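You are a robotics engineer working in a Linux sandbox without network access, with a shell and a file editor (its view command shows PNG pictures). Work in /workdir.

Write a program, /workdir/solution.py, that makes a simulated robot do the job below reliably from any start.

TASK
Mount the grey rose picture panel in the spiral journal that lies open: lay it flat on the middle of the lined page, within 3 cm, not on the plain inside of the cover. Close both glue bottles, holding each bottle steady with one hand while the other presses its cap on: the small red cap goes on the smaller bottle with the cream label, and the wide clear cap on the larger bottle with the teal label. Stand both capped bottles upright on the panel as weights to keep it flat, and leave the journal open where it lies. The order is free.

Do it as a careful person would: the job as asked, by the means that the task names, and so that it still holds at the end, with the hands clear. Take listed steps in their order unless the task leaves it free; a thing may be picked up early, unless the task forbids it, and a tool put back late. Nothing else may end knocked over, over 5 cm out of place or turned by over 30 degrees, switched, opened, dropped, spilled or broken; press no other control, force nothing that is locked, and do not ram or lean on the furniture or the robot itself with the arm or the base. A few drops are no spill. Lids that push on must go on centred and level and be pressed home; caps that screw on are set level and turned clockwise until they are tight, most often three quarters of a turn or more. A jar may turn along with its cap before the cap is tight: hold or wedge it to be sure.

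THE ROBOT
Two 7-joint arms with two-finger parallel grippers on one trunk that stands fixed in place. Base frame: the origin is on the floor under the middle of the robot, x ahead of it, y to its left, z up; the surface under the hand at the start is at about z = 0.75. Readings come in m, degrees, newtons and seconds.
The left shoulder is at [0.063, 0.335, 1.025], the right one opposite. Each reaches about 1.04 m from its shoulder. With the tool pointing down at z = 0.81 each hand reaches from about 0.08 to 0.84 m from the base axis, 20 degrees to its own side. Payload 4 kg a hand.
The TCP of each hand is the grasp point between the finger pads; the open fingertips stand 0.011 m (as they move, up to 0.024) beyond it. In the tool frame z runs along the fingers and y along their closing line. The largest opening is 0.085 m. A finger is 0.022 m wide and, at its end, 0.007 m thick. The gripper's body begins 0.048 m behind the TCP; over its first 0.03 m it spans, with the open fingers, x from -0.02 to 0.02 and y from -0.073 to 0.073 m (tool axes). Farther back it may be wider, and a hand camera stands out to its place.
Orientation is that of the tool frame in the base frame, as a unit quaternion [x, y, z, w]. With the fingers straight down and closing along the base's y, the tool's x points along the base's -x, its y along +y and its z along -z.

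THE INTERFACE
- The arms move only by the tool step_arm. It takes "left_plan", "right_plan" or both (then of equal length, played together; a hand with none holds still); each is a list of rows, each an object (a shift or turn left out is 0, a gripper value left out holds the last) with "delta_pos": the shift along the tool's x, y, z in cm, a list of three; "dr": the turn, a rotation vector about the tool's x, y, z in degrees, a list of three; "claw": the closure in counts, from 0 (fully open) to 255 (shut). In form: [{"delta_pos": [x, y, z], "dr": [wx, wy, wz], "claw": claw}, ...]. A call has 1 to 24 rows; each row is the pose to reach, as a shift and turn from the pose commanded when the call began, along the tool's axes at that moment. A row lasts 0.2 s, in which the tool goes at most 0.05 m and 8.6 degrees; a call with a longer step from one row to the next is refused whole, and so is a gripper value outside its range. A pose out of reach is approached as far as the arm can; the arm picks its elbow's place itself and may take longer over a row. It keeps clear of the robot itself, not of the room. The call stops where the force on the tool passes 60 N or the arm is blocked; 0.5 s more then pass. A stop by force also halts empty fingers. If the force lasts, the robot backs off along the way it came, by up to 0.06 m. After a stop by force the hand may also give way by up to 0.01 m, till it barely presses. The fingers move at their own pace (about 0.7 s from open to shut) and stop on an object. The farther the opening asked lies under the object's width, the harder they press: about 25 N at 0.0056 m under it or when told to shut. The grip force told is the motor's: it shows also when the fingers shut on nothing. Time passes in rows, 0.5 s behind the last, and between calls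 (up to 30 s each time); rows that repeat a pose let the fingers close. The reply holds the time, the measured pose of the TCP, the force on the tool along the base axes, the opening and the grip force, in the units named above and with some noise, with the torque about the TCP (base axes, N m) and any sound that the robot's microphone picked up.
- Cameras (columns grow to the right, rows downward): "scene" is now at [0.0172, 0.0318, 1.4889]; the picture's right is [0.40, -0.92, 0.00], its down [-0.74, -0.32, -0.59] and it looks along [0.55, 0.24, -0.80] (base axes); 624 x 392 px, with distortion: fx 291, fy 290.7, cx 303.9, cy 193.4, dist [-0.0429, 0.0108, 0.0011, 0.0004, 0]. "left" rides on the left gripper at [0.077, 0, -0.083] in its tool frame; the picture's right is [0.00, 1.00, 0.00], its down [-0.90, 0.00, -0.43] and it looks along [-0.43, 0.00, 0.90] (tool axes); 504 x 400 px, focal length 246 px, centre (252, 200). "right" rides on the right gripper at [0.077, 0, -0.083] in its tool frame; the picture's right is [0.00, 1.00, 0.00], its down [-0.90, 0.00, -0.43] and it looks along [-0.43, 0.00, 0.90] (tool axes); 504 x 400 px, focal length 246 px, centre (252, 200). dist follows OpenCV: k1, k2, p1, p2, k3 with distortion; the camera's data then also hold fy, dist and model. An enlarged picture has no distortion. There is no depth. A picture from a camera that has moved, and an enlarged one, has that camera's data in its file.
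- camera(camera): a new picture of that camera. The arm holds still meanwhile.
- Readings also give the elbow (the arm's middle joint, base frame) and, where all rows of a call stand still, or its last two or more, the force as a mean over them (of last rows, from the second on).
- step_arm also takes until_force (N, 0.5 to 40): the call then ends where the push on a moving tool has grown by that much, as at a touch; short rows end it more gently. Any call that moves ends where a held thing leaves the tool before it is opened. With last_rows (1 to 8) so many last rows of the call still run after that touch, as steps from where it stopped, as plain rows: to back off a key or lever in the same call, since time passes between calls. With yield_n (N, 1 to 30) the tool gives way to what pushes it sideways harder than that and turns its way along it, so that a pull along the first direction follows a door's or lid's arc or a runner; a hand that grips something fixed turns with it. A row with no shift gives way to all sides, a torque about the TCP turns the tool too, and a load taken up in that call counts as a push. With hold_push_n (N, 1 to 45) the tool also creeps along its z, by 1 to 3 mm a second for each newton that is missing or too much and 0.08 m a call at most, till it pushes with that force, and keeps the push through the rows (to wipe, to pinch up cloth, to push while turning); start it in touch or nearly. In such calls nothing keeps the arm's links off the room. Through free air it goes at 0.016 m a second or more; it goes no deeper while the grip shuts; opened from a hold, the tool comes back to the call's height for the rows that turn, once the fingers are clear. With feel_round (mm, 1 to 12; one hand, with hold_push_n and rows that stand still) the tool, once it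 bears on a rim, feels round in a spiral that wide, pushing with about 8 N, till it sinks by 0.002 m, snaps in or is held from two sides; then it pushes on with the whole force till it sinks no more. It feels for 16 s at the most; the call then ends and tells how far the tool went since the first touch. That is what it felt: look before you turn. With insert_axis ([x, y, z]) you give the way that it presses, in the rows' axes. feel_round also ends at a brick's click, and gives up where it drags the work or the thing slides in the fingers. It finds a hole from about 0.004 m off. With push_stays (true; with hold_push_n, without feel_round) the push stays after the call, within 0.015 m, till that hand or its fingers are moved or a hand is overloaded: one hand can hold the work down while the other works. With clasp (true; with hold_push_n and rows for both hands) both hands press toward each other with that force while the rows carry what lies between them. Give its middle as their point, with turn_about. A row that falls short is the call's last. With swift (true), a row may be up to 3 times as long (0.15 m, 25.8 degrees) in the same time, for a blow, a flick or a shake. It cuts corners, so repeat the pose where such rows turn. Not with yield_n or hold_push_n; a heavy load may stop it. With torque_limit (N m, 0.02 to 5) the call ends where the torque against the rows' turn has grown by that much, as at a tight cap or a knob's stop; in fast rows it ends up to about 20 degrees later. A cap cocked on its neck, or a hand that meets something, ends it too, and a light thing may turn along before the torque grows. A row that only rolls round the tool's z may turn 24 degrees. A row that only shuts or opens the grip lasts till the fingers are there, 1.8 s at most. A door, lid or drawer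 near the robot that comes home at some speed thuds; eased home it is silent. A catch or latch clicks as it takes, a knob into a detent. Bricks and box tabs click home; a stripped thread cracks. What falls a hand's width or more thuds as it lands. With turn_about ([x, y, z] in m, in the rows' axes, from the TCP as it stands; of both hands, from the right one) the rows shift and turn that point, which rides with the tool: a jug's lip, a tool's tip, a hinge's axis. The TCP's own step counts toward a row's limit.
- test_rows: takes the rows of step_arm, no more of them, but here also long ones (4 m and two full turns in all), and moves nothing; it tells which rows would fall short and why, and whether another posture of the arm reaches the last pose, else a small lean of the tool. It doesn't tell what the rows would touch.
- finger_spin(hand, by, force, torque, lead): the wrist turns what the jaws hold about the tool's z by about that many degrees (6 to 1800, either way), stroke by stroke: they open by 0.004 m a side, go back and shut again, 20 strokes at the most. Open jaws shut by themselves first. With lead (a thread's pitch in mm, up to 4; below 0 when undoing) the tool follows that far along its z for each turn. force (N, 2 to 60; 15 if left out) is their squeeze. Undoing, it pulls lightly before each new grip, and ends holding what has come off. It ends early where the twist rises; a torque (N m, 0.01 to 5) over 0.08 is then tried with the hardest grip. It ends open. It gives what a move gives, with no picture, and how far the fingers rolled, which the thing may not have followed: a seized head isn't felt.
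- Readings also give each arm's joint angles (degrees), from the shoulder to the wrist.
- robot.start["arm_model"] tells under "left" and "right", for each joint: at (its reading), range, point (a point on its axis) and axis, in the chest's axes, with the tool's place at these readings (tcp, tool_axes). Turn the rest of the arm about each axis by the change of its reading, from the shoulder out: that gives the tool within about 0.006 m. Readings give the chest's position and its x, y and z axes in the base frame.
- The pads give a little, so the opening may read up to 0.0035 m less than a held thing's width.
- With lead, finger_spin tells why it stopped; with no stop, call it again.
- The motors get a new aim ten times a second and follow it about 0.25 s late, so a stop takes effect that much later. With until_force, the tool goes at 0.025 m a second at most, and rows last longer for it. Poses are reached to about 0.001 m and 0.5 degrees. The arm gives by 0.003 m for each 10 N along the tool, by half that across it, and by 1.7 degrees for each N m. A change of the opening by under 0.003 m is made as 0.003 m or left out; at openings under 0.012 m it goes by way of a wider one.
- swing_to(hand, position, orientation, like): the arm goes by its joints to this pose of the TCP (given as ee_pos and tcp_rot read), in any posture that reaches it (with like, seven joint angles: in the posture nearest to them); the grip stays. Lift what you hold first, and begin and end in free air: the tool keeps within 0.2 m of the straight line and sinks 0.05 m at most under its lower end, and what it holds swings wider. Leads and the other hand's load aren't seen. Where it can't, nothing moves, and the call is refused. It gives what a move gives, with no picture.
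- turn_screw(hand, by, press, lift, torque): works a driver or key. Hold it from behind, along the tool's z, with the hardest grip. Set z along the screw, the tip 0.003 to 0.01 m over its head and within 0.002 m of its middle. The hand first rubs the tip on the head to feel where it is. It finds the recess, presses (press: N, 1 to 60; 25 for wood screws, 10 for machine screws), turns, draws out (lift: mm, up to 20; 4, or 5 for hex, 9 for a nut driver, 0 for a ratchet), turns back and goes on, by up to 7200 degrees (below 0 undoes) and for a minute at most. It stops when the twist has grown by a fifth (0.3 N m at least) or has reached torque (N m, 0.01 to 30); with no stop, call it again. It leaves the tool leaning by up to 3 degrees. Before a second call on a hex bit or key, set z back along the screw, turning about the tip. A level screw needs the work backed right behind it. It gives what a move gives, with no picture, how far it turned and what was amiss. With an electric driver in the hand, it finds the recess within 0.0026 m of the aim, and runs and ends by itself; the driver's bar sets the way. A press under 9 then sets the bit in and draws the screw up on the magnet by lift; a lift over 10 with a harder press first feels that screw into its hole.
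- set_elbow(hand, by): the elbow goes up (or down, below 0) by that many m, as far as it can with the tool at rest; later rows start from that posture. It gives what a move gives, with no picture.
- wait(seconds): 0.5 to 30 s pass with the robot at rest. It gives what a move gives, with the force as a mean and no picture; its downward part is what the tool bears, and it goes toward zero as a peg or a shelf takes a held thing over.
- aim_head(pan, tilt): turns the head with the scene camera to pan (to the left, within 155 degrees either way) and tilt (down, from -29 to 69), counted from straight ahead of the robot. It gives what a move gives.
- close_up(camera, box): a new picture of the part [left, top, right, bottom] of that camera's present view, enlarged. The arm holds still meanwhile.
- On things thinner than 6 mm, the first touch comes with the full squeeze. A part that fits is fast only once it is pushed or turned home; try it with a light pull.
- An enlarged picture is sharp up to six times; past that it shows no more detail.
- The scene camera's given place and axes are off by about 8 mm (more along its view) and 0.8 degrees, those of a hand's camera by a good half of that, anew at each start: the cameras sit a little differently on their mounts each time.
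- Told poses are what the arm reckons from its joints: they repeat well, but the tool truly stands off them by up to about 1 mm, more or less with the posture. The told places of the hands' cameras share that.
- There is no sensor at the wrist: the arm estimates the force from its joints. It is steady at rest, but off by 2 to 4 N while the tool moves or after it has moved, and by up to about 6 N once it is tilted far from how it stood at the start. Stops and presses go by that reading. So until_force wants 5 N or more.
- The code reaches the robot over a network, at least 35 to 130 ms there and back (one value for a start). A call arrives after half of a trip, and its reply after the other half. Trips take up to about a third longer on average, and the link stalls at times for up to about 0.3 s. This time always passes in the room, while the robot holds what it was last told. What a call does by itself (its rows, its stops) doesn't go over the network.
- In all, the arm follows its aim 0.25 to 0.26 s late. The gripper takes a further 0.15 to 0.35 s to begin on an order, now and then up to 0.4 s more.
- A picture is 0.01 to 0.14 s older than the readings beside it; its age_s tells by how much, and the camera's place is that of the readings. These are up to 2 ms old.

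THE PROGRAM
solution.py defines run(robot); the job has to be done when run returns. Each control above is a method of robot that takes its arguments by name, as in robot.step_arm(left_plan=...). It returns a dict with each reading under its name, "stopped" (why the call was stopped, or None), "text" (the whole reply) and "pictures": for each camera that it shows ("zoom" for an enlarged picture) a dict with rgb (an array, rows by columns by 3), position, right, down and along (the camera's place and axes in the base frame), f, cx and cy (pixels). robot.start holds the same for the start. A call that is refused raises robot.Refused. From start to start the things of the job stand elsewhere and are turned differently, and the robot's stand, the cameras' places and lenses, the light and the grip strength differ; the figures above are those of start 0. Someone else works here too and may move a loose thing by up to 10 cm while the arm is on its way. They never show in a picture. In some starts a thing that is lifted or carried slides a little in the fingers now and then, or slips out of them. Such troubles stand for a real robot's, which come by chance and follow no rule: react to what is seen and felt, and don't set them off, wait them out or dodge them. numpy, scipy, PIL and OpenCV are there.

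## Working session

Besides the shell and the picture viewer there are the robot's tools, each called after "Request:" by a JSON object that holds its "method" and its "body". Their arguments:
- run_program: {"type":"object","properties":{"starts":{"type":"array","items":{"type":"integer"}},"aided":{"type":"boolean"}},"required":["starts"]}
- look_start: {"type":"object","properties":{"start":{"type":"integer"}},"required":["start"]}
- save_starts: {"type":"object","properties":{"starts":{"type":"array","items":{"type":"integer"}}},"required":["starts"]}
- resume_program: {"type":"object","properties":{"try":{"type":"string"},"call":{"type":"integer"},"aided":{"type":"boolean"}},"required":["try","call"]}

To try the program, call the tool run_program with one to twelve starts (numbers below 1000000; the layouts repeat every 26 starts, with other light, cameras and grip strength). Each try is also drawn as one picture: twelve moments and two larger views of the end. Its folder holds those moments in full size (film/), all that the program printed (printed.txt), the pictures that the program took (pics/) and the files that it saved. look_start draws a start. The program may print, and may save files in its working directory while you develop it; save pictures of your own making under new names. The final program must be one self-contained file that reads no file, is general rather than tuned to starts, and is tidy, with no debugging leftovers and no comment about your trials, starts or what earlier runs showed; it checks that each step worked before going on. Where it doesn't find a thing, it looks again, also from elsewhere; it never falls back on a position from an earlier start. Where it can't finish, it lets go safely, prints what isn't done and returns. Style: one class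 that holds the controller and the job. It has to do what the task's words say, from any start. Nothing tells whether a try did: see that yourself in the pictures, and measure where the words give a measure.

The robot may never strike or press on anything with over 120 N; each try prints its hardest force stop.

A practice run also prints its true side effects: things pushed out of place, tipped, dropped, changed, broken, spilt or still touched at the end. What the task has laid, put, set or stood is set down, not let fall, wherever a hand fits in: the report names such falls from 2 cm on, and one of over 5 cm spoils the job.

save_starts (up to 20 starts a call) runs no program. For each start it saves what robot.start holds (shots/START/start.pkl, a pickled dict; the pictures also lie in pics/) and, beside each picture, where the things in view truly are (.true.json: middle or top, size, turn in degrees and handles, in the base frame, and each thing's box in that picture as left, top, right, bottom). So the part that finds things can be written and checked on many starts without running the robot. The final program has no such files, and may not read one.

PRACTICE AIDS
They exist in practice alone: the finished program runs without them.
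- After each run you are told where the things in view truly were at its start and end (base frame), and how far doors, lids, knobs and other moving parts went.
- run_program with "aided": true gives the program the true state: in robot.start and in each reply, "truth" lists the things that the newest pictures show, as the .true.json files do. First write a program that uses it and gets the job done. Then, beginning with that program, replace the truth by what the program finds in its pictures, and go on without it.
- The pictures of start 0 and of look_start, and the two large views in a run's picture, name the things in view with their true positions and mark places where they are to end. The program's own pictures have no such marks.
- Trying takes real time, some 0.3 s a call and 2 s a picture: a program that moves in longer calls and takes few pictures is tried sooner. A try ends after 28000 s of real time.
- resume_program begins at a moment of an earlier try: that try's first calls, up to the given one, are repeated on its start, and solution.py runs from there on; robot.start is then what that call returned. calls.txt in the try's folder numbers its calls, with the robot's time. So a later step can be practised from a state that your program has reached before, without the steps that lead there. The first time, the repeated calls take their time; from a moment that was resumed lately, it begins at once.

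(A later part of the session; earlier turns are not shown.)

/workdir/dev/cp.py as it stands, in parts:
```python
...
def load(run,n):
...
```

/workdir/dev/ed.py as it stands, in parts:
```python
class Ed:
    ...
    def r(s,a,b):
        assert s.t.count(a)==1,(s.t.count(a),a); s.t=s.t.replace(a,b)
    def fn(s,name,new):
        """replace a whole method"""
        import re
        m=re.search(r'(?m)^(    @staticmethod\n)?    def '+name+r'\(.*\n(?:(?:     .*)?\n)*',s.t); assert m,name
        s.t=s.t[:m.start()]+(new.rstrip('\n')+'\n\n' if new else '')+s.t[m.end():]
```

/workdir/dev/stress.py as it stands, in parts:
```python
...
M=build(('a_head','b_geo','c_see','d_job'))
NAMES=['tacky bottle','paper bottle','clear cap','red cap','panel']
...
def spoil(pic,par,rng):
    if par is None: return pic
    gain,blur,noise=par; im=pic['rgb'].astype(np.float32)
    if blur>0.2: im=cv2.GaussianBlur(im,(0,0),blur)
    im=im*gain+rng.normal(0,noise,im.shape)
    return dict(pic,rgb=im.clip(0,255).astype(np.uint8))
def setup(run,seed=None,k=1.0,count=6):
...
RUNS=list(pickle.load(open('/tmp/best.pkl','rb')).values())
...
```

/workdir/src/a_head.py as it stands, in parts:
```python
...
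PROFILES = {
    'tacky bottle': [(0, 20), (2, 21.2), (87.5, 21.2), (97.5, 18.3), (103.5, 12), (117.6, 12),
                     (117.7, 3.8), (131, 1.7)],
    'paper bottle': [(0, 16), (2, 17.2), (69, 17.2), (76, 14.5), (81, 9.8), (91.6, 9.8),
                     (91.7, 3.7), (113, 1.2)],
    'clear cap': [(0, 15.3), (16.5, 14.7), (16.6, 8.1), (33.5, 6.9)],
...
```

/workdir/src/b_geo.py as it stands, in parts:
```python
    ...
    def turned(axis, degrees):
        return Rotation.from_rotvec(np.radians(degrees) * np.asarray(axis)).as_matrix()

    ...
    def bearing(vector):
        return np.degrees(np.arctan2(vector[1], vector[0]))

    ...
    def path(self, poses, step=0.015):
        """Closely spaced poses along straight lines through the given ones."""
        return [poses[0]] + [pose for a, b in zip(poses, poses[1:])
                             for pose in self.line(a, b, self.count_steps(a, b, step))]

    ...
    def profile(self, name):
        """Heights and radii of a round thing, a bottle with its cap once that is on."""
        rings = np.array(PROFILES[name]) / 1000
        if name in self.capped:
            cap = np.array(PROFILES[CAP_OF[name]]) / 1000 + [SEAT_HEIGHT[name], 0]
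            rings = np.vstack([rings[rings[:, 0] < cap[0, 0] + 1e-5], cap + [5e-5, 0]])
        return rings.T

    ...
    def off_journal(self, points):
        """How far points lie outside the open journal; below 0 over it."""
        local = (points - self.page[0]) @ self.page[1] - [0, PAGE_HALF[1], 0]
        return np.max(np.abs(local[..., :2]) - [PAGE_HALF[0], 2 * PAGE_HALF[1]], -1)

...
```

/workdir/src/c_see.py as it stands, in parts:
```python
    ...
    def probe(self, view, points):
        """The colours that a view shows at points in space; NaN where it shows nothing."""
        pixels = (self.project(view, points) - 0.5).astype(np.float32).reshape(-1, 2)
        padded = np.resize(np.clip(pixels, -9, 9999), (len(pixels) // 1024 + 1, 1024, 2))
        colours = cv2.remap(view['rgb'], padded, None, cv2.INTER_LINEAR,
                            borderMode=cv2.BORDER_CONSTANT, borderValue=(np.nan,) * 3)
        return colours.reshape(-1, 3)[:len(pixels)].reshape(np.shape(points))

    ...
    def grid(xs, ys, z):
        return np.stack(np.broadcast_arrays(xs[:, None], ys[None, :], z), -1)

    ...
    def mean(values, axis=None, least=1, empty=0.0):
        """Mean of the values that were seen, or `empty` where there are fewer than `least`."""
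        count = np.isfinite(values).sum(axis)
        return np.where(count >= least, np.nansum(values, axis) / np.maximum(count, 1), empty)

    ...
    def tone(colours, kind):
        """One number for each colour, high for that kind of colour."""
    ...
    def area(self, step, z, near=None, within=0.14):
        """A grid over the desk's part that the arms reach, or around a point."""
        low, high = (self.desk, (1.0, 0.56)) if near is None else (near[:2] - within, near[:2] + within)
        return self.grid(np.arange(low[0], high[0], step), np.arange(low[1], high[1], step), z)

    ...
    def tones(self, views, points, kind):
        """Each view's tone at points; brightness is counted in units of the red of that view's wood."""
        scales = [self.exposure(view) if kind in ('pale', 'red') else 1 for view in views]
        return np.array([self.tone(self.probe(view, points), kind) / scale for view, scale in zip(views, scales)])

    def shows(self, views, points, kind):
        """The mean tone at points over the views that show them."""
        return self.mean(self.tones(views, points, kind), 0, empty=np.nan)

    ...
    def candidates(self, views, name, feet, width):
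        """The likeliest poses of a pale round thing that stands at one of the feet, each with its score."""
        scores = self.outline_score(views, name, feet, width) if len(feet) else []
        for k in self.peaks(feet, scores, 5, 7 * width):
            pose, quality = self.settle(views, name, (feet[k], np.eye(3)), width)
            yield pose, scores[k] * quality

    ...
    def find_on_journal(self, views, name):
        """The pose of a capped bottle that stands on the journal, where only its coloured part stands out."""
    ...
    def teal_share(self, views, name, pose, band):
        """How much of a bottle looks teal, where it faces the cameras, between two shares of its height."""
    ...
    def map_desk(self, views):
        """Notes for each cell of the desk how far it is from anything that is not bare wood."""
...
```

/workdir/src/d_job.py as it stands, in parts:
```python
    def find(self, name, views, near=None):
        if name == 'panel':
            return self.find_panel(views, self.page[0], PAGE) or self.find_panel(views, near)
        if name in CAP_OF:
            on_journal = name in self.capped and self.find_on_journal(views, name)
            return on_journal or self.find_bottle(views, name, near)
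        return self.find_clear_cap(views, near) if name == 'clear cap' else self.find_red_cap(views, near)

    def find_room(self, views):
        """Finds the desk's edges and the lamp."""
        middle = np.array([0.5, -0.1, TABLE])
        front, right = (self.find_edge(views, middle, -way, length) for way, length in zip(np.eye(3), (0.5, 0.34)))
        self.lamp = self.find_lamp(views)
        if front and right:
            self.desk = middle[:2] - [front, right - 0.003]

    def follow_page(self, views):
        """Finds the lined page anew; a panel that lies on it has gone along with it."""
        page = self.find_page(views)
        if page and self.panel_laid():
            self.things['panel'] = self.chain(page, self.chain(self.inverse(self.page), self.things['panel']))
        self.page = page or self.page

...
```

```bash
cd /workdir && cat > /tmp/t6.py <<'E'
import sys; sys.path.insert(0,'dev')
from stress import *
ref=pickle.load(open('/tmp/ref.pkl','rb'))
def band(j,v,name,pose,band):
    heights,radii=j.profile(name); levels=np.linspace(*band,8)[:,None]*M.PROFILES[name][-1][0]/1000
    radius=np.interp(levels,heights,radii); toward=v['eye']-pose[0]
    a=np.arctan2(toward[1],toward[0])+np.radians(np.arange(-50,51,10))
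    wall=np.stack(np.broadcast_arrays(radius*np.cos(a),radius*np.sin(a),levels),-1)
    return j.tone(j.probe(v,pose[0]+wall),'teal').ravel()
def one(run):
    j,V=setup(run); j.find_room(V); j.follow_page(V); out=[]
    for name in M.CAP_OF:
        top,radius=np.array([M.PROFILES[name][-1][0],M.PROFILES[name][1][1]])/1000
        feet=j.area(0.003,M.TABLE).reshape(-1,3); feet=feet[j.off_journal(feet)>0]
        for share in (0.55,0.7): feet=feet[j.shows(V,feet+share*top*M.UP,'pale')>0.5]
        feet=feet[j.shows(V,feet+0.75*top*M.UP,'wood')<0.2]
        body=np.array([j.turned(M.UP,a)@[0.75*radius,0,0.62*top] for a in range(0,360,30)])
        for pose,score in j.candidates(V,name,feet,0.003):
            solid=j.mean(j.tones(V,pose[0]+body,'wood'),empty=1.0)
            if score>0.15:
                out.append((run,name,pose[0],score,solid,[(v['hand'],band(j,v,name,pose,(0.11,0.35)),band(j,v,name,pose,(0.6,0.78))) for v in V]))
    return out
if __name__=='__main__':
    R=sum(Pool(2).map(one,RUNS),[]); pickle.dump(R,open('/tmp/lab.pkl','wb'))
E
export OMP_NUM_THREADS=1; time python3 /tmp/t6.py; cat > /tmp/t7.py <<'E'
import pickle,numpy as np,warnings; warnings.simplefilter('ignore')
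np.set_printoptions(precision=2,suppress=True,linewidth=200)
R=pickle.load(open('/tmp/lab.pkl','rb')); ref=pickle.load(open('/tmp/ref.pkl','rb'))
ref['036_start100']['paper bottle']=(np.array([.583,.075,.75]),); ref['036_start100']['tacky bottle']=(np.array([.756,.007,.75]),)
G={}
for run,name,p,score,solid,B in R:
    kind='other'
    for n in ('tacky bottle','paper bottle'):
        if ref[run].get(n) is not None and np.linalg.norm(ref[run][n][0]-p)<0.025: kind=n
    rel=[];sh=[];lab=[]
    for h,l,s in B:
        if np.isfinite(s).sum()>20 and np.isfinite(l).sum()>20:
            rel.append(l[np.isfinite(l)]-np.nanmedian(s)); sh.append(np.nanmedian(s)); lab.append(np.nanmedian(l))
    rel=np.concatenate(rel) if rel else np.array([np.nan])
    G.setdefault((name,kind),[]).append((score,solid,np.mean(rel>0.06),np.mean(rel>0.1),np.mean(rel>0.14),np.median(rel),np.mean(sh),np.max(sh) if sh else np.nan,len(sh),int(run.split('start')[1]),*p[:2]))
for k,g in G.items():
    g=np.array(g); print(k,len(g),'score solid >.06 >.1 >.14 med shoulder shmax n'); print(np.nanpercentile(g[:,:9],[0,5,50,95,100],axis=0))
    if k[0]!=k[1]: print(g[g[:,0]>0.28])
E
python3 /tmp/t7.py
```

```text
('tacky bottle', 'tacky bottle') 52 score solid >.06 >.1 >.14 med shoulder shmax n
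[[ 0.17  0.    0.22  0.18  0.12 -0.06 -0.17 -0.12  2.  ]
 [ 0.52  0.    0.57  0.36  0.23  0.08 -0.12 -0.1   2.  ]
 [ 0.68  0.    0.75  0.66  0.57  0.17 -0.06 -0.03  4.  ]
 [ 0.93  0.    0.92  0.85  0.75  0.22 -0.01  0.02  5.  ]
 [ 0.98  0.17  0.95  0.91  0.78  0.23  0.02  0.07  5.  ]]
('tacky bottle', 'other') 110 score solid >.06 >.1 >.14 med shoulder shmax n
[[ 0.15  0.    0.    0.    0.   -0.65 -0.75 -0.7   2.  ]
 [ 0.15  0.    0.    0.    0.   -0.59 -0.24 -0.21  2.  ]
 [ 0.19  0.    0.    0.    0.   -0.    0.05  0.06  2.  ]
 [ 0.26  0.42  0.23  0.18  0.08  0.01  0.37  0.4   2.  ]
 [ 0.34  0.6   0.6   0.46  0.43  0.07  0.39  0.44  5.  ]]
[[ 0.29  0.    0.6   0.16  0.1   0.07 -0.04 -0.    2.   10.    0.66  0.21]
 [ 0.34  0.33  0.    0.    0.   -0.55 -0.15 -0.13  2.   17.    0.58 -0.2 ]
 [ 0.32  0.12  0.    0.    0.   -0.05 -0.11 -0.11  2.   40.    0.48 -0.18]]
('paper bottle', 'paper bottle') 49 score solid >.06 >.1 >.14 med shoulder shmax n
[[ 0.43  0.    0.    0.    0.   -0.27 -0.18 -0.17  2.  ]
 [ 0.61  0.    0.    0.    0.   -0.26 -0.17 -0.15  2.  ]
 [ 0.86  0.    0.    0.    0.   -0.19 -0.07 -0.05  4.  ]
 [ 1.    0.    0.    0.    0.   -0.14 -0.03 -0.01  4.  ]
 [ 1.    0.06  0.    0.    0.   -0.14 -0.01  0.07  4.  ]]
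('paper bottle', 'other') 141 score solid >.06 >.1 >.14 med shoulder shmax n
[[ 0.15  0.    0.    0.    0.   -0.61 -0.6  -0.42  2.  ]
 [ 0.16  0.    0.    0.    0.   -0.6  -0.45 -0.24  2.  ]
 [ 0.28  0.17  0.    0.    0.   -0.14 -0.05 -0.04  2.  ]
 [ 0.67  0.46  0.48  0.44  0.43  0.05  0.47  0.5   4.  ]
 [ 0.79  0.75  0.96  0.74  0.5   0.18  0.49  0.56  5.  ]]
[[  0.66   0.08   0.     0.     0.    -0.56   0.4    0.41   2.     1.     0.98  -0.08]
 [  0.46   0.33   0.     0.     0.    -0.39  -0.19  -0.19   2.     1.     0.58  -0.2 ]
 [  0.28   0.33   0.     0.     0.    -0.05  -0.18  -0.17   2.     1.     0.59  -0.18]
 [  0.57   0.08   0.     0.     0.    -0.6    0.45   0.48   2.     2.     0.98  -0.08]
 [  0.38   0.38   0.     0.     0.    -0.44  -0.16  -0.16   2.     2.     0.58  -0.2 ]
 [  0.47   0.21   0.     0.     0.    -0.6    0.41   0.44   2.     3.     0.94  -0.03]
 [  0.69   0.17   0.     0.     0.    -0.61   0.39   0.4    2.     4.     0.99  -0.08]
 [  0.49   0.17   0.     0.     0.    -0.58   0.46   0.48   2.    10.     0.93  -0.13]
 [  0.34   0.     0.48   0.15   0.     0.06  -0.04  -0.02   2.    10.     0.66   0.22]
 [  0.65   0.     0.     0.     0.    -0.57   0.42   0.44   2.     6.     0.98  -0.03]
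 [  0.37   0.21   0.     0.     0.    -0.6    0.44   0.47   2.     8.     0.98  -0.08]
 [  0.67   0.17   0.     0.     0.    -0.61   0.46   0.47   2.     9.     0.98  -0.13]
 [  0.42   0.21   0.     0.     0.    -0.57   0.43   0.47   2.    12.     0.94  -0.08]
 [  0.66   0.17   0.     0.     0.    -0.6    0.43   0.44   2.    14.     0.98  -0.08]
 [  0.34   0.42   0.     0.     0.    -0.32  -0.19  -0.19   2.    14.     0.58  -0.2 ]
 [  0.36   0.21   0.     0.     0.    -0.55   0.41   0.43   2.    15.     0.98  -0.08]
 [  0.3    0.42   0.     0.     0.    -0.29  -0.2   -0.2    2.    15.     0.58  -0.2 ]
 [  0.42   0.21   0.     0.     0.    -0.6    0.42   0.45   2.    16.     0.98  -0.08]
 [  0.49   0.35   0.     0.     0.    -0.31  -0.12  -0.12   2.    17.     0.58  -0.2 ]
 [  0.58   0.21   0.     0.     0.    -0.58   0.47   0.52   2.    17.     0.98  -0.08]
 [  0.3    0.     0.96   0.74   0.45   0.13  -0.4   -0.38   2.    17.     0.43  -0.21]
 [  0.56   0.17   0.     0.     0.    -0.57   0.47   0.49   2.    18.     0.98  -0.13]
 [  0.45   0.08   0.     0.     0.    -0.6    0.4    0.44   2.    19.     0.99  -0.08]
 [  0.38   0.38   0.     0.     0.    -0.31  -0.21  -0.21   2.    20.     0.59  -0.2 ]
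 [  0.36   0.25   0.     0.     0.    -0.54   0.34   0.36   2.    20.     0.99  -0.08]
 [  0.32   0.17   0.     0.     0.    -0.55   0.49   0.5    2.    21.     0.93  -0.03]
 [  0.58   0.17   0.     0.     0.    -0.59   0.47   0.5    2.    22.     0.94  -0.08]
 [  0.35   0.     0.     0.     0.    -0.     0.1    0.11   2.    22.     0.57   0.21]
 [  0.3    0.     0.     0.     0.    -0.     0.1    0.11   3.    22.     0.55   0.23]
 [  0.51   0.19   0.     0.     0.    -0.59   0.49   0.54   2.    23.     0.99  -0.08]
 [  0.32   0.38   0.     0.     0.    -0.36  -0.18  -0.18   2.    23.     0.59  -0.2 ]
 [  0.54   0.21   0.     0.     0.    -0.58   0.46   0.48   2.    25.     0.93  -0.08]
 [  0.36   0.29   0.     0.     0.    -0.02  -0.14  -0.14   2.    25.     0.54  -0.2 ]
 [  0.29   0.42   0.     0.     0.    -0.42  -0.17  -0.17   2.    40.     0.58  -0.2 ]
 [  0.39   0.25   0.     0.     0.    -0.54   0.41   0.42   2.    40.     0.99  -0.08]
 [  0.45   0.17   0.     0.     0.    -0.58   0.42   0.47   2.    41.     0.99  -0.08]
 [  0.3    0.33   0.     0.     0.    -0.58  -0.22  -0.21   2.    41.     0.58  -0.2 ]
 [  0.69   0.14   0.     0.     0.    -0.59   0.43   0.45   2.    42.     0.99  -0.08]
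 [  0.55   0.17   0.     0.     0.    -0.57   0.44   0.45   2.    43.     0.99  -0.08]
 [  0.38   0.25   0.     0.     0.    -0.54   0.41   0.41   2.    44.     0.99  -0.13]
 [  0.76   0.17   0.     0.     0.    -0.58   0.45   0.47   2.    45.     0.99  -0.08]
 [  0.55   0.17   0.     0.     0.    -0.16  -0.11  -0.1    4.    45.     0.54  -0.13]
 [  0.32   0.42   0.     0.     0.    -0.26  -0.17  -0.17   2.    45.     0.58  -0.2 ]
 [  0.47   0.     0.     0.     0.    -0.56   0.46   0.48   2.    52.     0.98  -0.03]
 [  0.72   0.08   0.     0.     0.    -0.56   0.44   0.48   2.    53.     0.99  -0.08]
 [  0.28   0.42   0.     0.     0.    -0.38  -0.18  -0.17   2.    53.     0.59  -0.2 ]
 [  0.64   0.17   0.     0.     0.    -0.57   0.47   0.48   2.    54.     0.98  -0.08]
 [  0.41   0.38   0.     0.     0.    -0.29  -0.17  -0.17   2.    54.     0.59  -0.2 ]
 [  0.51   0.04   0.     0.     0.    -0.58   0.49   0.5    2.    55.     0.94  -0.03]
 [  0.61   0.22   0.     0.     0.    -0.58   0.46   0.48   2.    56.     0.99  -0.08]
 [  0.28   0.12   0.09   0.     0.    -0.07  -0.13  -0.12   2.    56.     0.46  -0.19]
 [  0.28   0.29   0.05   0.     0.    -0.01  -0.18  -0.18   2.    56.     0.58  -0.2 ]
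 [  0.32   0.71   0.5    0.5    0.5    0.11  -0.46  -0.06   4.    57.     0.57   0.15]
 [  0.79   0.04   0.     0.     0.    -0.57   0.43   0.45   2.    58.     0.99  -0.03]
 [  0.52   0.12   0.     0.     0.    -0.55   0.49   0.56   2.   100.     0.94  -0.08]
 [  0.41   0.     0.02   0.     0.    -0.01   0.17   0.17   2.   100.     0.57   0.2 ]
 [  0.3    0.     0.     0.     0.    -0.     0.17   0.17   2.   100.     0.59   0.23]
 [  0.33   0.38   0.     0.     0.    -0.47  -0.19  -0.18   2.   101.     0.59  -0.2 ]
 [  0.39   0.25   0.     0.     0.    -0.56   0.43   0.45   2.   101.     0.98  -0.08]
 [  0.29   0.     0.     0.     0.    -0.01  -0.15  -0.14   2.   101.     0.44  -0.22]
 [  0.32   0.24   0.     0.     0.    -0.59   0.4    0.45   2.   102.     0.99  -0.03]
 [  0.32   0.29   0.     0.     0.    -0.57   0.32   0.42   2.   103.     0.93  -0.08]
 [  0.33   0.     0.     0.     0.     0.     0.08   0.09   3.   103.     0.55   0.21]
 [  0.35   0.     0.     0.     0.    -0.     0.08   0.09   3.   103.     0.55   0.24]
 [  0.7    0.08   0.     0.     0.    -0.58   0.42   0.45   2.   104.     0.98  -0.03]
 [  0.35   0.21   0.     0.     0.    -0.58   0.38   0.43   2.   105.     0.98  -0.08]
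 [  0.38   0.38   0.     0.     0.    -0.38  -0.18  -0.17   2.   106.     0.59  -0.2 ]
 [  0.33   0.25   0.     0.     0.    -0.58   0.22   0.46   2.   106.     0.98  -0.09]
 [  0.61   0.08   0.     0.     0.    -0.55   0.47   0.52   2.   107.     0.93  -0.03]
 [  0.68   0.17   0.     0.     0.    -0.57   0.46   0.51   2.   108.     0.98  -0.08]
 [  0.3    0.29   0.     0.     0.    -0.21  -0.18  -0.18   2.   108.     0.58  -0.2 ]]
('tacky bottle', 'paper bottle') 10 score solid >.06 >.1 >.14 med shoulder shmax n
[[ 0.15  0.    0.    0.    0.   -0.22 -0.23 -0.16  2.  ]
 [ 0.15  0.07  0.    0.    0.   -0.22 -0.2  -0.16  2.  ]
 [ 0.18  0.26  0.    0.    0.   -0.19 -0.09 -0.07  3.5 ]
 [ 0.23  0.52  0.    0.    0.   -0.17 -0.03  0.02  4.  ]
 [ 0.26  0.54  0.    0.    0.   -0.17 -0.01  0.07  4.  ]]
[]
('paper bottle', 'tacky bottle') 26 score solid >.06 >.1 >.14 med shoulder shmax n
[[ 0.15  0.    0.52  0.44  0.28  0.07 -0.14 -0.11  2.  ]
 [ 0.15  0.    0.61  0.49  0.33  0.1  -0.11 -0.1   2.  ]
 [ 0.18  0.    0.76  0.68  0.6   0.18 -0.06 -0.04  4.  ]
 [ 0.27  0.    0.95  0.88  0.83  0.23 -0.01  0.01  4.75]
 [ 0.28  0.    0.96  0.93  0.9   0.23 -0.    0.03  5.  ]]
[[ 0.28  0.    0.61  0.5   0.33  0.1  -0.    0.01  3.    7.    0.75  0.16]]
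real	1m27.155s
user	2m29.648s
sys	0m4.206s
```

```bash
cd /workdir && cp -r src src_036 && grep -n "teal" src/*.py && cat > /tmp/e1.py <<'E'
import sys; sys.path.insert(0,'dev')
from ed import Ed
with Ed('a_head') as e:
    e.r("""# A capped bottle's coloured part""","""LABEL_TINT = {'tacky bottle': (0.03, 0.4), 'paper bottle': (-0.4, -0.07)}   # teal tone over that of the shoulder
# A capped bottle's coloured part""")
with Ed('c_see') as e:
    e.r("""            label, shoulder = (self.teal_share(views, name, pose, band) for band in ((0.11, 0.35), (0.6, 0.78)))
            labelled = (label > 0.25) == (name == 'tacky bottle') and shoulder < 0.25
""","""            labelled = LABEL_TINT[name][0] < self.label_tint(views, name, pose[0]) < LABEL_TINT[name][1]
""")
    e.fn('teal_share','''    def label_tint(self, views, name, foot):
        """How much more teal a bottle's label is than its white shoulder, whatever each camera's colour cast."""
        levels = np.linspace((0.11, 0.6), (0.35, 0.78), 8).T[..., None] * PROFILES[name][-1][0] / 1000
        radius, tints = np.interp(levels, *self.profile(name)), []
        for view in views:
            angles = np.radians(self.bearing(view['eye'] - foot) + np.arange(-50, 51, 10))
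            wall = np.stack(np.broadcast_arrays(radius * np.cos(angles), radius * np.sin(angles), levels), -1)
            label, shoulder = (tones[np.isfinite(tones)] for tones in self.tone(self.probe(view, foot + wall), 'teal'))
            if len(shoulder) > 20:
                tints.extend(label - np.median(shoulder))
        return np.median(tints) if tints else 0.0
''')
E
python3 /tmp/e1.py; grep -n "def bearing" -A4 src/b_geo.py; export OMP_NUM_THREADS=1; cp /tmp/ref.pkl /tmp/ref_old.pkl; time python3 dev/stress.py ref
```

```text
src/a_head.py:35:MARK = {'tacky bottle': ('teal', 0.07, 0.011, 0.064, 0.021), 'paper bottle': ('redness', 100, 0.092, 0.119, 0.005)}
src/c_see.py:76:        if kind == 'teal':
src/c_see.py:317:            label, shoulder = (self.teal_share(views, name, pose, band) for band in ((0.11, 0.35), (0.6, 0.78)))
src/c_see.py:346:    def teal_share(self, views, name, pose, band):
src/c_see.py:347:        """How much of a bottle looks teal, where it faces the cameras, between two shares of its height."""
src/c_see.py:355:            tones.append(self.tone(self.probe(view, pose[0] + wall @ pose[1].T), 'teal'))
12:    def bearing(vector):
13-        return np.degrees(np.arctan2(vector[1], vector[0]))
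14-
15-    @staticmethod
16-    def tool(bearing, lean=0.0, roll=0.0):
025_start45 ['paper bottle']
036_start106 ['clear cap']
real	4m23.774s
user	7m46.925s
sys	0m9.177s
```

```bash
cd /workdir && cat > /tmp/t8.py <<'E'
import sys; sys.path.insert(0,'dev')
from stress import *
a=pickle.load(open('/tmp/ref_old.pkl','rb')); b=pickle.load(open('/tmp/ref.pkl','rb'))
for r in a:
    for n in NAMES:
        if a[r].get(n) and b[r].get(n) and np.linalg.norm(a[r][n][0]-b[r][n][0])>0.001: print('changed',r,n)
print([b['036_start100'][n][0] for n in NAMES[:2]])
for run,name in (('025_start45','paper bottle'),('036_start106','clear cap')):
    j,V=setup(run,count=12); j.find_room(V[:6]); j.follow_page(V[:6]); j.verbose=True
    print(run, j.find(name,V[:6])); print(j.find(name,V))
    im=[np.nan_to_num(v['whole']).astype(np.uint8)[...,::-1] for v in V[:6]]
    cv2.imwrite(f'v/m_{run}.png',np.vstack([np.hstack(im[0::2]),np.hstack(im[1::2])]))
E
python3 /tmp/t8.py
```

```text
[array([0.7589, 0.0062, 0.75  ]), array([0.5841, 0.0732, 0.75  ])]
     candidate paper bottle [ 0.985 -0.08   0.75 ] [-0.  0.  1.] [0.962 0.961]
     bottle paper bottle [ 0.985 -0.08   0.75 ] 0.759 False False
     candidate paper bottle [ 0.543 -0.126  0.75 ] [0. 0. 1.] [1.    0.535 1.   ]
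     bottle paper bottle [ 0.543 -0.126  0.75 ] 0.552 True False
     candidate paper bottle [ 0.585 -0.2    0.75 ] [0. 0. 1.] [0.621 0.759]
     bottle paper bottle [ 0.585 -0.2    0.75 ] 0.324 True False
     candidate paper bottle [ 0.586 -0.178  0.75 ] [-0.  0.  1.] [0.664 0.6   0.698]
     bottle paper bottle [ 0.586 -0.178  0.75 ] 0.259 True False
     candidate paper bottle [ 0.529 -0.035  0.75 ] [-0.  0.  1.] [0.595 0.641 0.51  0.586]
     bottle paper bottle [ 0.529 -0.035  0.75 ] 0.17 False True
025_start45 None
     candidate paper bottle [ 0.985 -0.08   0.75 ] [-0.  0.  1.] [0.962 0.961]
     bottle paper bottle [ 0.985 -0.08   0.75 ] 0.759 False False
     candidate paper bottle [ 0.545 -0.125  0.75 ] [0. 0. 1.] [1.    0.662 1.    0.992 1.    1.    0.727 1.    0.993]
     bottle paper bottle [ 0.545 -0.125  0.75 ] 0.683 True True
     candidate paper bottle [ 0.53  -0.035  0.75 ] [-0.  0.  1.] [0.595 0.634 0.503 0.608 0.503 0.57  0.422]
     bottle paper bottle [ 0.53  -0.035  0.75 ] 0.134 False True
     candidate paper bottle [0.873 0.331 0.75 ] [-0. -0.  1.] [0.684 0.592]
     bottle paper bottle [0.873 0.331 0.75 ] 0.169 True True
     candidate paper bottle [0.824 0.22  0.75 ] [-0.  0.  1.] [0.559 0.49 ]
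     bottle paper bottle [0.824 0.22  0.75 ] 0.108 False True
(array([ 0.545, -0.125,  0.75 ]), array([[ 1.,  0.,  0.],
       [-0.,  1.,  0.],
       [-0., -0.,  1.]]))
     candidate clear cap [0.517 0.098 0.75 ] [ 0. -0.  1.] [1.    0.623 1.    0.848]
     candidate clear cap [ 0.7   -0.153  0.75 ] [ 0. -0.  1.] [0.736 0.773 0.714 0.792]
     candidate clear cap [ 0.579 -0.199  0.75 ] [-0. -0.  1.] [0.758 0.736 0.711 0.612]
     candidate clear cap [ 0.411 -0.259  0.75 ] [0. 0. 1.] [0.528 0.505]
     candidate clear cap [ 0.571 -0.244  0.75 ] [0. 0. 1.] [0.556 0.467]
036_start106 None
     candidate clear cap [0.517 0.099 0.75 ] [ 0. -0.  1.] [1.    0.686 1.    0.905 1.    0.76  1.    0.991 1.   ]
     candidate clear cap [ 0.585 -0.2    0.75 ] [-0. -0.  1.] [0.589 0.736 0.454 0.718 0.446 0.843 0.552 0.802]
     candidate clear cap [ 0.711 -0.151  0.75 ] [-0. -0.  1.] [0.318 0.872 0.303 0.991 0.185 1.    0.595]
     candidate clear cap [ 0.41  -0.257  0.75 ] [-0.  0.  1.] [0.651 0.5   0.636]
     candidate clear cap [ 0.603 -0.085  0.75 ] [0. 0. 1.] [0.377 0.741 0.491 0.792 0.495 0.676 0.268 0.576 0.806]
(array([0.517 , 0.0988, 0.75  ]), array([[ 1., -0.,  0.],
       [ 0.,  1., -0.],
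       [-0.,  0.,  1.]]))
```

```bash
cd /workdir && export OMP_NUM_THREADS=1; time python3 dev/stress.py 1 1.0
```

```text
028_start5 ['panel 8mm'] {'left': (array([0.94, 1.  , 1.  ]), 0.34), 'right': (array([1.14, 1.2 , 1.2 ]), 0.36)}
026_start56 ['bare 8332/12932'] {'left': (array([1.09, 0.99, 1.04]), 0.52), 'right': (array([0.86, 0.84, 0.89]), 0.34)}
036_start109 ['bare 4314/7663'] {'left': (array([1.01, 0.96, 0.99]), 0.03), 'right': (array([1.06, 0.97, 1.05]), 0.56)}
{'desk': [0.1, 0.4], 'lamp': [0.0, 5.0], 'page': [0.0, 0.2], 'tacky bottle': [0.0, 0.2], 'paper bottle': [0.0, 0.2], 'clear cap': [0.0, 0.2], 'red cap': [0.3, 3.1], 'panel': [0.1, 0.6]}
real	4m31.354s
user	8m31.925s
sys	0m8.897s
```

```bash
cd /workdir && diff -r src src_036; cmp solution.py final_036.py && echo "solution.py is still the run-036 build"
```

```text
diff -r src/a_head.py src_036/a_head.py
34d33
< LABEL_TINT = {'tacky bottle': (0.03, 0.4), 'paper bottle': (-0.4, -0.07)}   # teal tone over that of the shoulder
diff -r src/c_see.py src_036/c_see.py
317c317,318
<             labelled = LABEL_TINT[name][0] < self.label_tint(views, name, pose[0]) < LABEL_TINT[name][1]
---
>             label, shoulder = (self.teal_share(views, name, pose, band) for band in ((0.11, 0.35), (0.6, 0.78)))
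>             labelled = (label > 0.25) == (name == 'tacky bottle') and shoulder < 0.25
345,348c346,350
<     def label_tint(self, views, name, foot):
<         """How much more teal a bottle's label is than its white shoulder, whatever each camera's colour cast."""
<         levels = np.linspace((0.11, 0.6), (0.35, 0.78), 8).T[..., None] * PROFILES[name][-1][0] / 1000
<         radius, tints = np.interp(levels, *self.profile(name)), []
---
>     def teal_share(self, views, name, pose, band):
>         """How much of a bottle looks teal, where it faces the cameras, between two shares of its height."""
>         heights, radii = self.profile(name)
>         levels = np.linspace(*band, 8)[:, None] * PROFILES[name][-1][0] / 1000
>         radius, tones = np.interp(levels, heights, radii), []
350c352,353
<             angles = np.radians(self.bearing(view['eye'] - foot) + np.arange(-50, 51, 10))
---
>             toward = pose[1].T @ (view['eye'] - pose[0])
>             angles = np.arctan2(toward[1], toward[0]) + np.radians(np.arange(-50, 51, 10))
352,355c355,356
<             label, shoulder = (tones[np.isfinite(tones)] for tones in self.tone(self.probe(view, foot + wall), 'teal'))
<             if len(shoulder) > 20:
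<                 tints.extend(label - np.median(shoulder))
<         return np.median(tints) if tints else 0.0
---
>             tones.append(self.tone(self.probe(view, pose[0] + wall @ pose[1].T), 'teal'))
>         return float(self.mean(np.where(np.isnan(tones), np.nan, np.array(tones) > 0.04)))
solution.py is still the run-036 build
```

```bash
cd /workdir && export OMP_NUM_THREADS=1; time python3 dev/stress.py 2 1.7
```

```text
018_start4 ['bare 6282/11307'] {'left': (array([1.31, 1.34, 1.26]), 0.6), 'right': (array([0.91, 0.85, 0.92]), 0.1)}
019_start10 ['miss lamp', 'bare 6562/11942'] {'left': (array([1.36, 1.15, 1.25]), 0.27), 'right': (array([1.32, 1.22, 1.14]), 0.76)}
019_start9 ['bare 9565/14191'] {'left': (array([1.2 , 1.17, 1.14]), 0.19), 'right': (array([1.32, 1.17, 1.23]), 0.64)}
022_start12 ['bare 6346/12219'] {'left': (array([1.3 , 1.1 , 1.21]), 0.67), 'right': (array([1.2 , 1.15, 1.23]), 0.87)}
022_start13 ['bare 8576/12305'] {'left': (array([1.18, 1.03, 1.1 ]), 0.4), 'right': (array([1.1 , 1.23, 1.11]), 0.01)}
025_start45 ['miss lamp', 'bare 5091/13622'] {'left': (array([1.34, 1.21, 1.22]), 0.65), 'right': (array([0.86, 0.72, 0.82]), 0.28)}
028_start52 ['bare 7673/11206'] {'left': (array([0.75, 0.79, 0.84]), 0.85), 'right': (array([1.06, 1.  , 1.19]), 0.22)}
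028_start57 ['lamp 372mm'] {'left': (array([1.32, 1.32, 1.14]), 0.14), 'right': (array([1.03, 1.03, 1.01]), 0.43)}
028_start58 ['bare 7342/11642'] {'left': (array([0.93, 0.92, 0.98]), 0.09), 'right': (array([1.12, 0.98, 1.11]), 0.07)}
036_start102 ['bare 5422/9632'] {'left': (array([1.18, 1.07, 1.08]), 0.87), 'right': (array([0.71, 0.66, 0.65]), 0.5)}
036_start106 ['red cap 11mm'] {'left': (array([0.99, 0.87, 0.97]), 1.01), 'right': (array([1.01, 1.16, 0.97]), 0.68)}
{'desk': [0.2, 0.7], 'lamp': [0.0, 5.0], 'page': [0.1, 0.4], 'tacky bottle': [0.1, 0.4], 'paper bottle': [0.1, 0.4], 'clear cap': [0.1, 0.4], 'red cap': [0.4, 3.7], 'panel': [0.1, 1.6]}
real	6m38.554s
user	9m49.556s
sys	0m14.978s
```

```bash
cd /workdir && cat > /tmp/t9.py <<'E'
import sys; sys.path.insert(0,'dev')
from stress import *
ref=pickle.load(open('/tmp/ref.pkl','rb'))
def one(run):
    j,V=setup(run); r=ref[run]; j.desk=r['desk']; j.page=r['page']
    pts=r['lamp']+np.array([j.turned(M.UP,a)@[rad,0,0] for a in range(0,360,10) for rad in (0.04,0.05,0.06,0.07)])
    out=[]
    for h in M.SIDE:
        c=np.vstack([j.probe(v,pts) for v in V if v['hand']==h]); c=c[np.isfinite(c).all(1)]
        out+=list(np.median(c,0)) if len(c)>30 else [np.nan]*3
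    j.map_desk(V)
    return run,out,j.bare
if __name__=='__main__':
    R=Pool(2).map(one,RUNS); A=np.array([r[1] for r in R])
    for k in (0,3):
        c=A[:,k:k+3]; print(np.nanpercentile(np.c_[c[:,1],c[:,0]/c[:,1],c[:,2]/c[:,1]],[0,5,50,95,100],axis=0).T.round(2))
    R.sort(key=lambda r:(r[2]>0.034).sum()); print([(r[0][9:],int((r[2]>0.034).sum())) for r in R])
    ims=[]
    for r in R[:5]+R[-1:]:
        b=r[2]; im=np.zeros((200,290,3),np.uint8); im[:b.shape[0],:b.shape[1]]=np.where((b>0.034)[...,None],[0,255,0],np.where((b>0)[...,None],[0,90,140],[0,0,0]))[:200,:290]
        im=cv2.resize(im[::-1,::-1],None,fx=1.6,fy=1.6); cv2.putText(im,r[0],(5,20),0,0.6,(255,255,255),1); ims.append(im)
    cv2.imwrite('v/bare.png',np.vstack([np.hstack(ims[:3]),np.hstack(ims[3:])]))
E
export OMP_NUM_THREADS=1; python3 /tmp/t9.py; grep -n "lamp" src/b_geo.py
```

```text
[[ 53.32  64.99  78.4   97.99 123.27]
 [  0.75   0.77   0.82   0.87   0.89]
 [  0.16   0.18   0.21   0.25   0.26]]
[[ 74.5   76.   101.47 128.4  147.66]
 [  0.77   0.82   0.85   0.89   0.97]
 [  0.21   0.22   0.27   0.31   0.31]]
[('109', 7663), ('102', 9632), ('19', 10158), ('6', 10835), ('5', 10952), ('52', 11206), ('4', 11307), ('104', 11327), ('43', 11359), ('58', 11642), ('108', 11710), ('20', 11713), ('57', 11723), ('7', 11811), ('105', 11834), ('24', 11934), ('10', 11942), ('3', 12127), ('42', 12155), ('101', 12167), ('16', 12173), ('59', 12181), ('12', 12219), ('13', 12305), ('103', 12431), ('60', 12519), ('14', 12522), ('107', 12634), ('21', 12775), ('54', 12819), ('23', 12923), ('56', 12932), ('40', 12940), ('17', 12989), ('55', 13050), ('53', 13081), ('22', 13084), ('41', 13194), ('15', 13212), ('18', 13275), ('1', 13382), ('2', 13587), ('45', 13622), ('100', 13742), ('106', 13959), ('11', 14054), ('9',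 14191), ('44', 14288), ('25', 14364), ('8', 14565)]
246:        """The balls of all that a hand must keep off: the other hand, the lamp, bottles and caps."""
250:        if self.lamp is not None:
251:            lamp = [(0, 0, -0.085, 0.12), (0, 0, 0.32, 0.115)] + [(0, 0, z, 0.03) for z in np.arange(0, 0.3, 0.03)]
252:            balls.append(np.array(lamp) + [*self.lamp[:2], TABLE, 0])
```

View /workdir/v/bare.png

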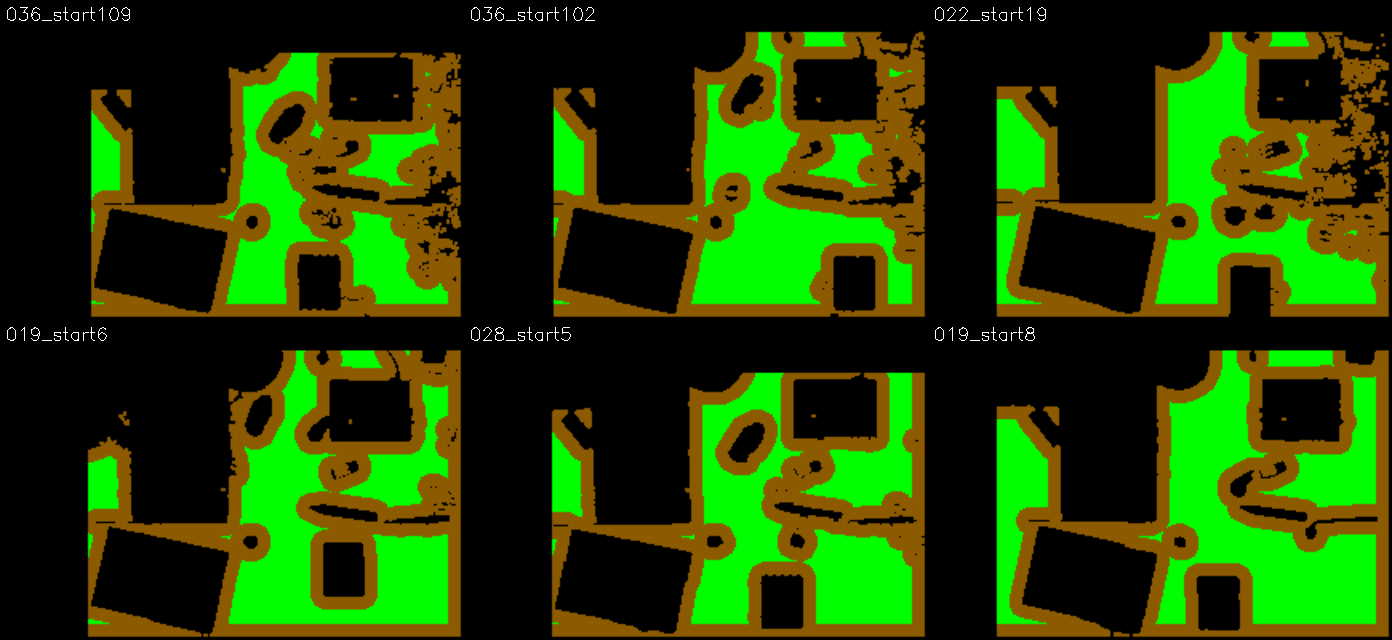

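```bash
cd /workdir && cat > /tmp/t10.py <<'E'
import sys; sys.path.insert(0,'dev')
from stress import *
ref=pickle.load(open('/tmp/ref.pkl','rb'))
for run in ('036_start109','036_start102','022_start19','019_start8'):
    j,V=setup(run); j.desk=ref[run]['desk']
    W=j.grid(np.arange(0.63,0.8,0.004),np.arange(j.desk[1]+0.02,j.desk[1]+0.1,0.004),0.75)
    c=np.vstack([j.probe(v,W).reshape(-1,3) for v in V]); c=c[np.isfinite(c).all(1)]
    print(run,np.percentile(np.c_[c[:,0],c[:,1]/c[:,0],c[:,2]/c[:,1]],[2,10,50,90,98],axis=0).T.round(2).tolist())
E
python3 /tmp/t10.py
```

```text
036_start109 [[45.93, 53.57, 66.83, 78.36, 83.46], [0.29, 0.46, 0.5, 0.53, 0.54], [0.19, 0.23, 0.31, 0.38, 0.44]]
036_start102 [[39.1, 43.07, 51.32, 59.07, 62.34], [0.45, 0.47, 0.49, 0.52, 0.53], [0.2, 0.24, 0.3, 0.35, 0.37]]
022_start19 [[44.02, 48.63, 55.94, 61.58, 64.24], [0.43, 0.45, 0.48, 0.5, 0.52], [0.17, 0.21, 0.28, 0.33, 0.36]]
019_start8 [[68.98, 73.63, 83.79, 94.26, 99.85], [0.52, 0.53, 0.55, 0.58, 0.59], [0.3, 0.33, 0.39, 0.44, 0.47]]
```

```bash
cd /workdir && cat > /tmp/e2.py <<'E'
import sys; sys.path.insert(0,'dev')
from ed import Ed
with Ed('c_see') as e:
    e.r("""            return (g - np.maximum(r, b)) / (g + 20)
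        wood = (g > 0.48 * r) &""","""            return np.where(np.isnan(r), np.nan, (g > 0.9 * r) & (b < 0.5 * g) & (r < 220))
        wood = (g > 0.52 * r - 6) &""")
    e.r("""        green = (np.nan_to_num(self.shows(views, spots, 'green')) > 0.03).astype(np.float32)""",
        """        green = np.nan_to_num(self.shows(views, spots, 'green')).astype(np.float32)""")
E
python3 /tmp/e2.py; diff src/c_see.py src_036/c_see.py | head -20; cat runs/036_start101/calls.txt | cut -c1-110 | grep -n "camera\|close_up" | tail -32; ls runs/036_start101/pics/*.png | tail -14
```

```text
79,80c79,80
<             return np.where(np.isnan(r), np.nan, (g > 0.9 * r) & (b < 0.5 * g) & (r < 220))
<         wood = (g > 0.52 * r - 6) & (g < 0.82 * r) & (b < 0.72 * g) & (r > 25)
---
>             return (g - np.maximum(r, b)) / (g + 20)
>         wood = (g > 0.48 * r) & (g < 0.82 * r) & (b < 0.72 * g) & (r > 25)
317c317,318
<             labelled = LABEL_TINT[name][0] < self.label_tint(views, name, pose[0]) < LABEL_TINT[name][1]
---
>             label, shoulder = (self.teal_share(views, name, pose, band) for band in ((0.11, 0.35), (0.6, 0.78)))
>             labelled = (label > 0.25) == (name == 'tacky bottle') and shoulder < 0.25
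345,348c346,350
<     def label_tint(self, views, name, foot):
<         """How much more teal a bottle's label is than its white shoulder, whatever each camera's colour cast."""
<         levels = np.linspace((0.11, 0.6), (0.35, 0.78), 8).T[..., None] * PROFILES[name][-1][0] / 1000
<         radius, tints = np.interp(levels, *self.profile(name)), []
---
>     def teal_share(self, views, name, pose, band):
>         """How much of a bottle looks teal, where it faces the cameras, between two shares of its height."""
>         heights, radii = self.profile(name)
226:226 321.3 s close_up
228:228 322.7 s close_up
239:239 337.3 s close_up
251:251 362.2 s close_up
253:253 363.8 s close_up
267:267 380.9 s close_up
269:269 382.3 s close_up
276:276 391.3 s close_up
278:278 393.7 s close_up
289:289 409.8 s close_up
308:308 443.7 s camera
309:309 443.8 s camera
315:315 451.7 s camera
316:316 451.8 s camera
318:318 453.2 s camera
319:319 453.2 s camera
321:321 455.2 s camera
322:322 455.2 s camera
323:323 458.8 s close_up
330:330 471.7 s close_up
332:332 473.3 s close_up
339:339 482.8 s close_up
341:341 484.4 s close_up
352:352 499.8 s close_up
374:374 542.4 s camera
375:375 542.5 s camera
380:380 553.8 s camera
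381:381 553.8 s camera
383:383 555.8 s camera
384:384 555.8 s camera
386:386 557.2 s camera
387:387 557.3 s camera
runs/036_start101/pics/364_zoom.png
runs/036_start101/pics/372_zoom.png
runs/036_start101/pics/374_zoom.png
runs/036_start101/pics/381_zoom.png
runs/036_start101/pics/383_zoom.png
runs/036_start101/pics/395_zoom.png
runs/036_start101/pics/418_left.png
runs/036_start101/pics/419_right.png
runs/036_start101/pics/425_left.png
runs/036_start101/pics/426_right.png
runs/036_start101/pics/428_left.png
runs/036_start101/pics/429_right.png
runs/036_start101/pics/431_left.png
runs/036_start101/pics/432_right.png
```

```bash
cd /workdir && cat > dev/stress_end.py <<'E'
"""stress_end.py SEEDS STRENGTH: bottles on the journal in the last survey"""
import sys; sys.path.insert(0,'dev')
from stress import *
ref=pickle.load(open('/tmp/ref.pkl','rb'))
def last(run,seed,k):
    j,_=setup(run,seed,k,0); rng=np.random.default_rng(1); j.desk=ref[run]['desk']; j.page=ref[run]['page']
    F=[p for p in sorted(glob.glob(f'runs/{run}/pics/*.png')) if 'zoom' not in p and 'scene' not in p][-8:]
    return j,[j.view(h,spoil(vis.load(p),j.par[h],rng)) for p in F for h in ['left' if 'left' in p else 'right']]
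def one(a):
    run,seeds,k=a; out=[]
    for seed in [None]+seeds:
        j,V=last(run,seed,k); notes=[]; j.note=lambda *a: notes.append(a)
        P=[j.find_on_journal(V,n) for n in M.CAP_OF]
        out.append(([n[2] for n in notes],[p and p[0] for p in P],j.par))
    return run,out
if __name__=='__main__':
    runs=[r for r in RUNS if r[:3] in ('028','036','026','025') and r!='036_start100']
    for run,out in Pool(2).map(one,[(r,eval(sys.argv[1]),float(sys.argv[2])) for r in runs]):
        print(run,' | '.join(' '.join('%.2f/%s'%(s,'--' if p is None or q is None else '%d'%(1000*np.linalg.norm(p-q))) for s,p,q in zip(o[0],o[1],out[0][1])) for o in out))
E
export OMP_NUM_THREADS=1; time python3 dev/stress_end.py '[1,2,3,4]' 1.5
```

```text
028_start5 0.71/0 0.64/0 | 0.75/2 0.56/1 | 0.67/4 0.64/2 | 0.62/1 0.56/0 | 0.69/1 0.61/0
025_start14 0.67/0 0.79/0 | 0.46/1 0.79/0 | 0.75/1 0.75/0 | 0.54/1 0.83/0 | 0.54/4 0.75/1
025_start18 0.79/0 0.75/0 | 0.62/4 0.75/1 | 0.67/1 0.75/0 | 0.75/5 0.79/1 | 0.54/2 0.79/1
028_start20 0.54/0 0.54/0 | 0.46/2 0.62/2 | 0.58/1 0.50/3 | 0.62/1 0.54/0 | 0.67/2 0.54/0
025_start40 0.71/0 0.67/0 | 0.71/1 0.67/0 | 0.75/1 0.62/0 | 0.75/3 0.67/0 | 0.62/3 0.62/2
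025_start41 0.62/0 0.67/0 | 0.46/3 0.71/2 | 0.42/6 0.67/2 | 0.62/4 0.67/1 | 0.50/4 0.71/2
025_start42 0.67/0 0.75/0 | 0.25/4 0.79/0 | 0.50/6 0.75/0 | 0.62/5 0.75/0 | 0.67/3 0.67/1
028_start43 0.79/0 0.71/0 | 0.75/1 0.67/1 | 0.58/4 0.71/0 | 0.79/0 0.71/2 | 0.67/5 0.71/2
026_start44 0.79/0 0.71/0 | 0.42/4 0.71/3 | 0.33/10 0.71/3 | 0.75/2 0.67/4 | 0.50/2 0.71/4
025_start45 0.71/0 0.71/0 | 0.71/1 0.71/3 | 0.50/7 0.71/2 | 0.58/5 0.71/3 | 0.62/1 0.62/4
028_start52 0.67/0 0.72/0 | 0.42/1 0.64/1 | 0.77/0 0.69/0 | 0.71/1 0.69/1 | 0.48/5 0.64/0
026_start53 0.67/0 0.71/0 | 0.71/4 0.62/1 | 0.58/3 0.71/1 | 0.67/0 0.71/1 | 0.62/1 0.71/0
026_start54 0.67/0 0.67/0 | 0.71/2 0.62/0 | 0.62/5 0.62/3 | 0.58/2 0.67/0 | 0.62/1 0.54/7
026_start55 0.60/0 0.64/0 | 0.58/1 0.64/0 | 0.67/2 0.64/1 | 0.67/3 0.67/1 | 0.38/2 0.58/0
026_start56 0.71/0 0.71/0 | 0.54/4 0.79/3 | 0.75/4 0.71/1 | 0.58/2 0.75/1 | 0.62/2 0.71/2
028_start57 0.79/0 0.64/0 | 0.64/2 0.53/1 | 0.67/3 0.64/0 | 0.67/2 0.64/1 | 0.75/2 0.61/0
028_start58 0.62/0 0.06/-- | 0.62/0 0.06/-- | 0.62/0 0.06/-- | 0.50/0 0.00/-- | 0.62/2 0.12/--
026_start59 0.79/0 0.72/0 | 0.79/0 0.69/0 | 0.38/3 0.67/0 | 0.71/0 0.75/0 | 0.67/2 0.69/0
026_start60 0.62/0 0.71/0 | 0.42/4 0.67/0 | 0.71/5 0.67/2 | 0.54/3 0.71/0 | 0.53/91 0.67/4
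036_start101 0.75/0 0.71/0 | 0.83/2 0.67/1 | 0.75/1 0.75/0 | 0.71/0 0.67/1 | 0.46/2 0.67/2
036_start102 0.53/0 0.72/0 | 0.47/7 0.67/2 | 0.42/1 0.72/2 | 0.69/1 0.64/1 | 0.44/0 0.75/1
036_start103 0.39/0 0.67/0 | 0.28/3 0.61/1 | 0.47/0 0.58/2 | 0.22/3 0.64/1 | 0.31/2 0.67/0
036_start104 0.56/0 0.64/0 | 0.50/2 0.64/1 | 0.69/1 0.64/0 | 0.67/1 0.69/0 | 0.75/2 0.64/1
036_start105 0.50/0 0.83/0 | 0.25/5 0.62/3 | 0.62/2 0.88/0 | 0.67/8 0.75/0 | 0.33/3 0.83/0
036_start106 0.71/0 0.67/0 | 0.75/3 0.58/0 | 0.38/4 0.67/1 | 0.62/2 0.61/0 | 0.46/2 0.67/0
036_start107 0.79/0 0.75/0 | 0.73/1 0.72/1 | 0.75/1 0.75/1 | 0.77/1 0.64/1 | 0.83/2 0.64/1
036_start108 0.75/0 0.67/0 | 0.71/0 0.67/1 | 0.67/1 0.61/2 | 0.67/2 0.72/0 | 0.83/2 0.64/0
036_start109 0.50/0 0.72/0 | 0.33/12 0.75/0 | 0.33/4 0.61/2 | 0.47/7 0.72/1 | 0.25/13 0.61/1
real	1m2.252s
user	1m37.002s
sys	0m8.706s
```

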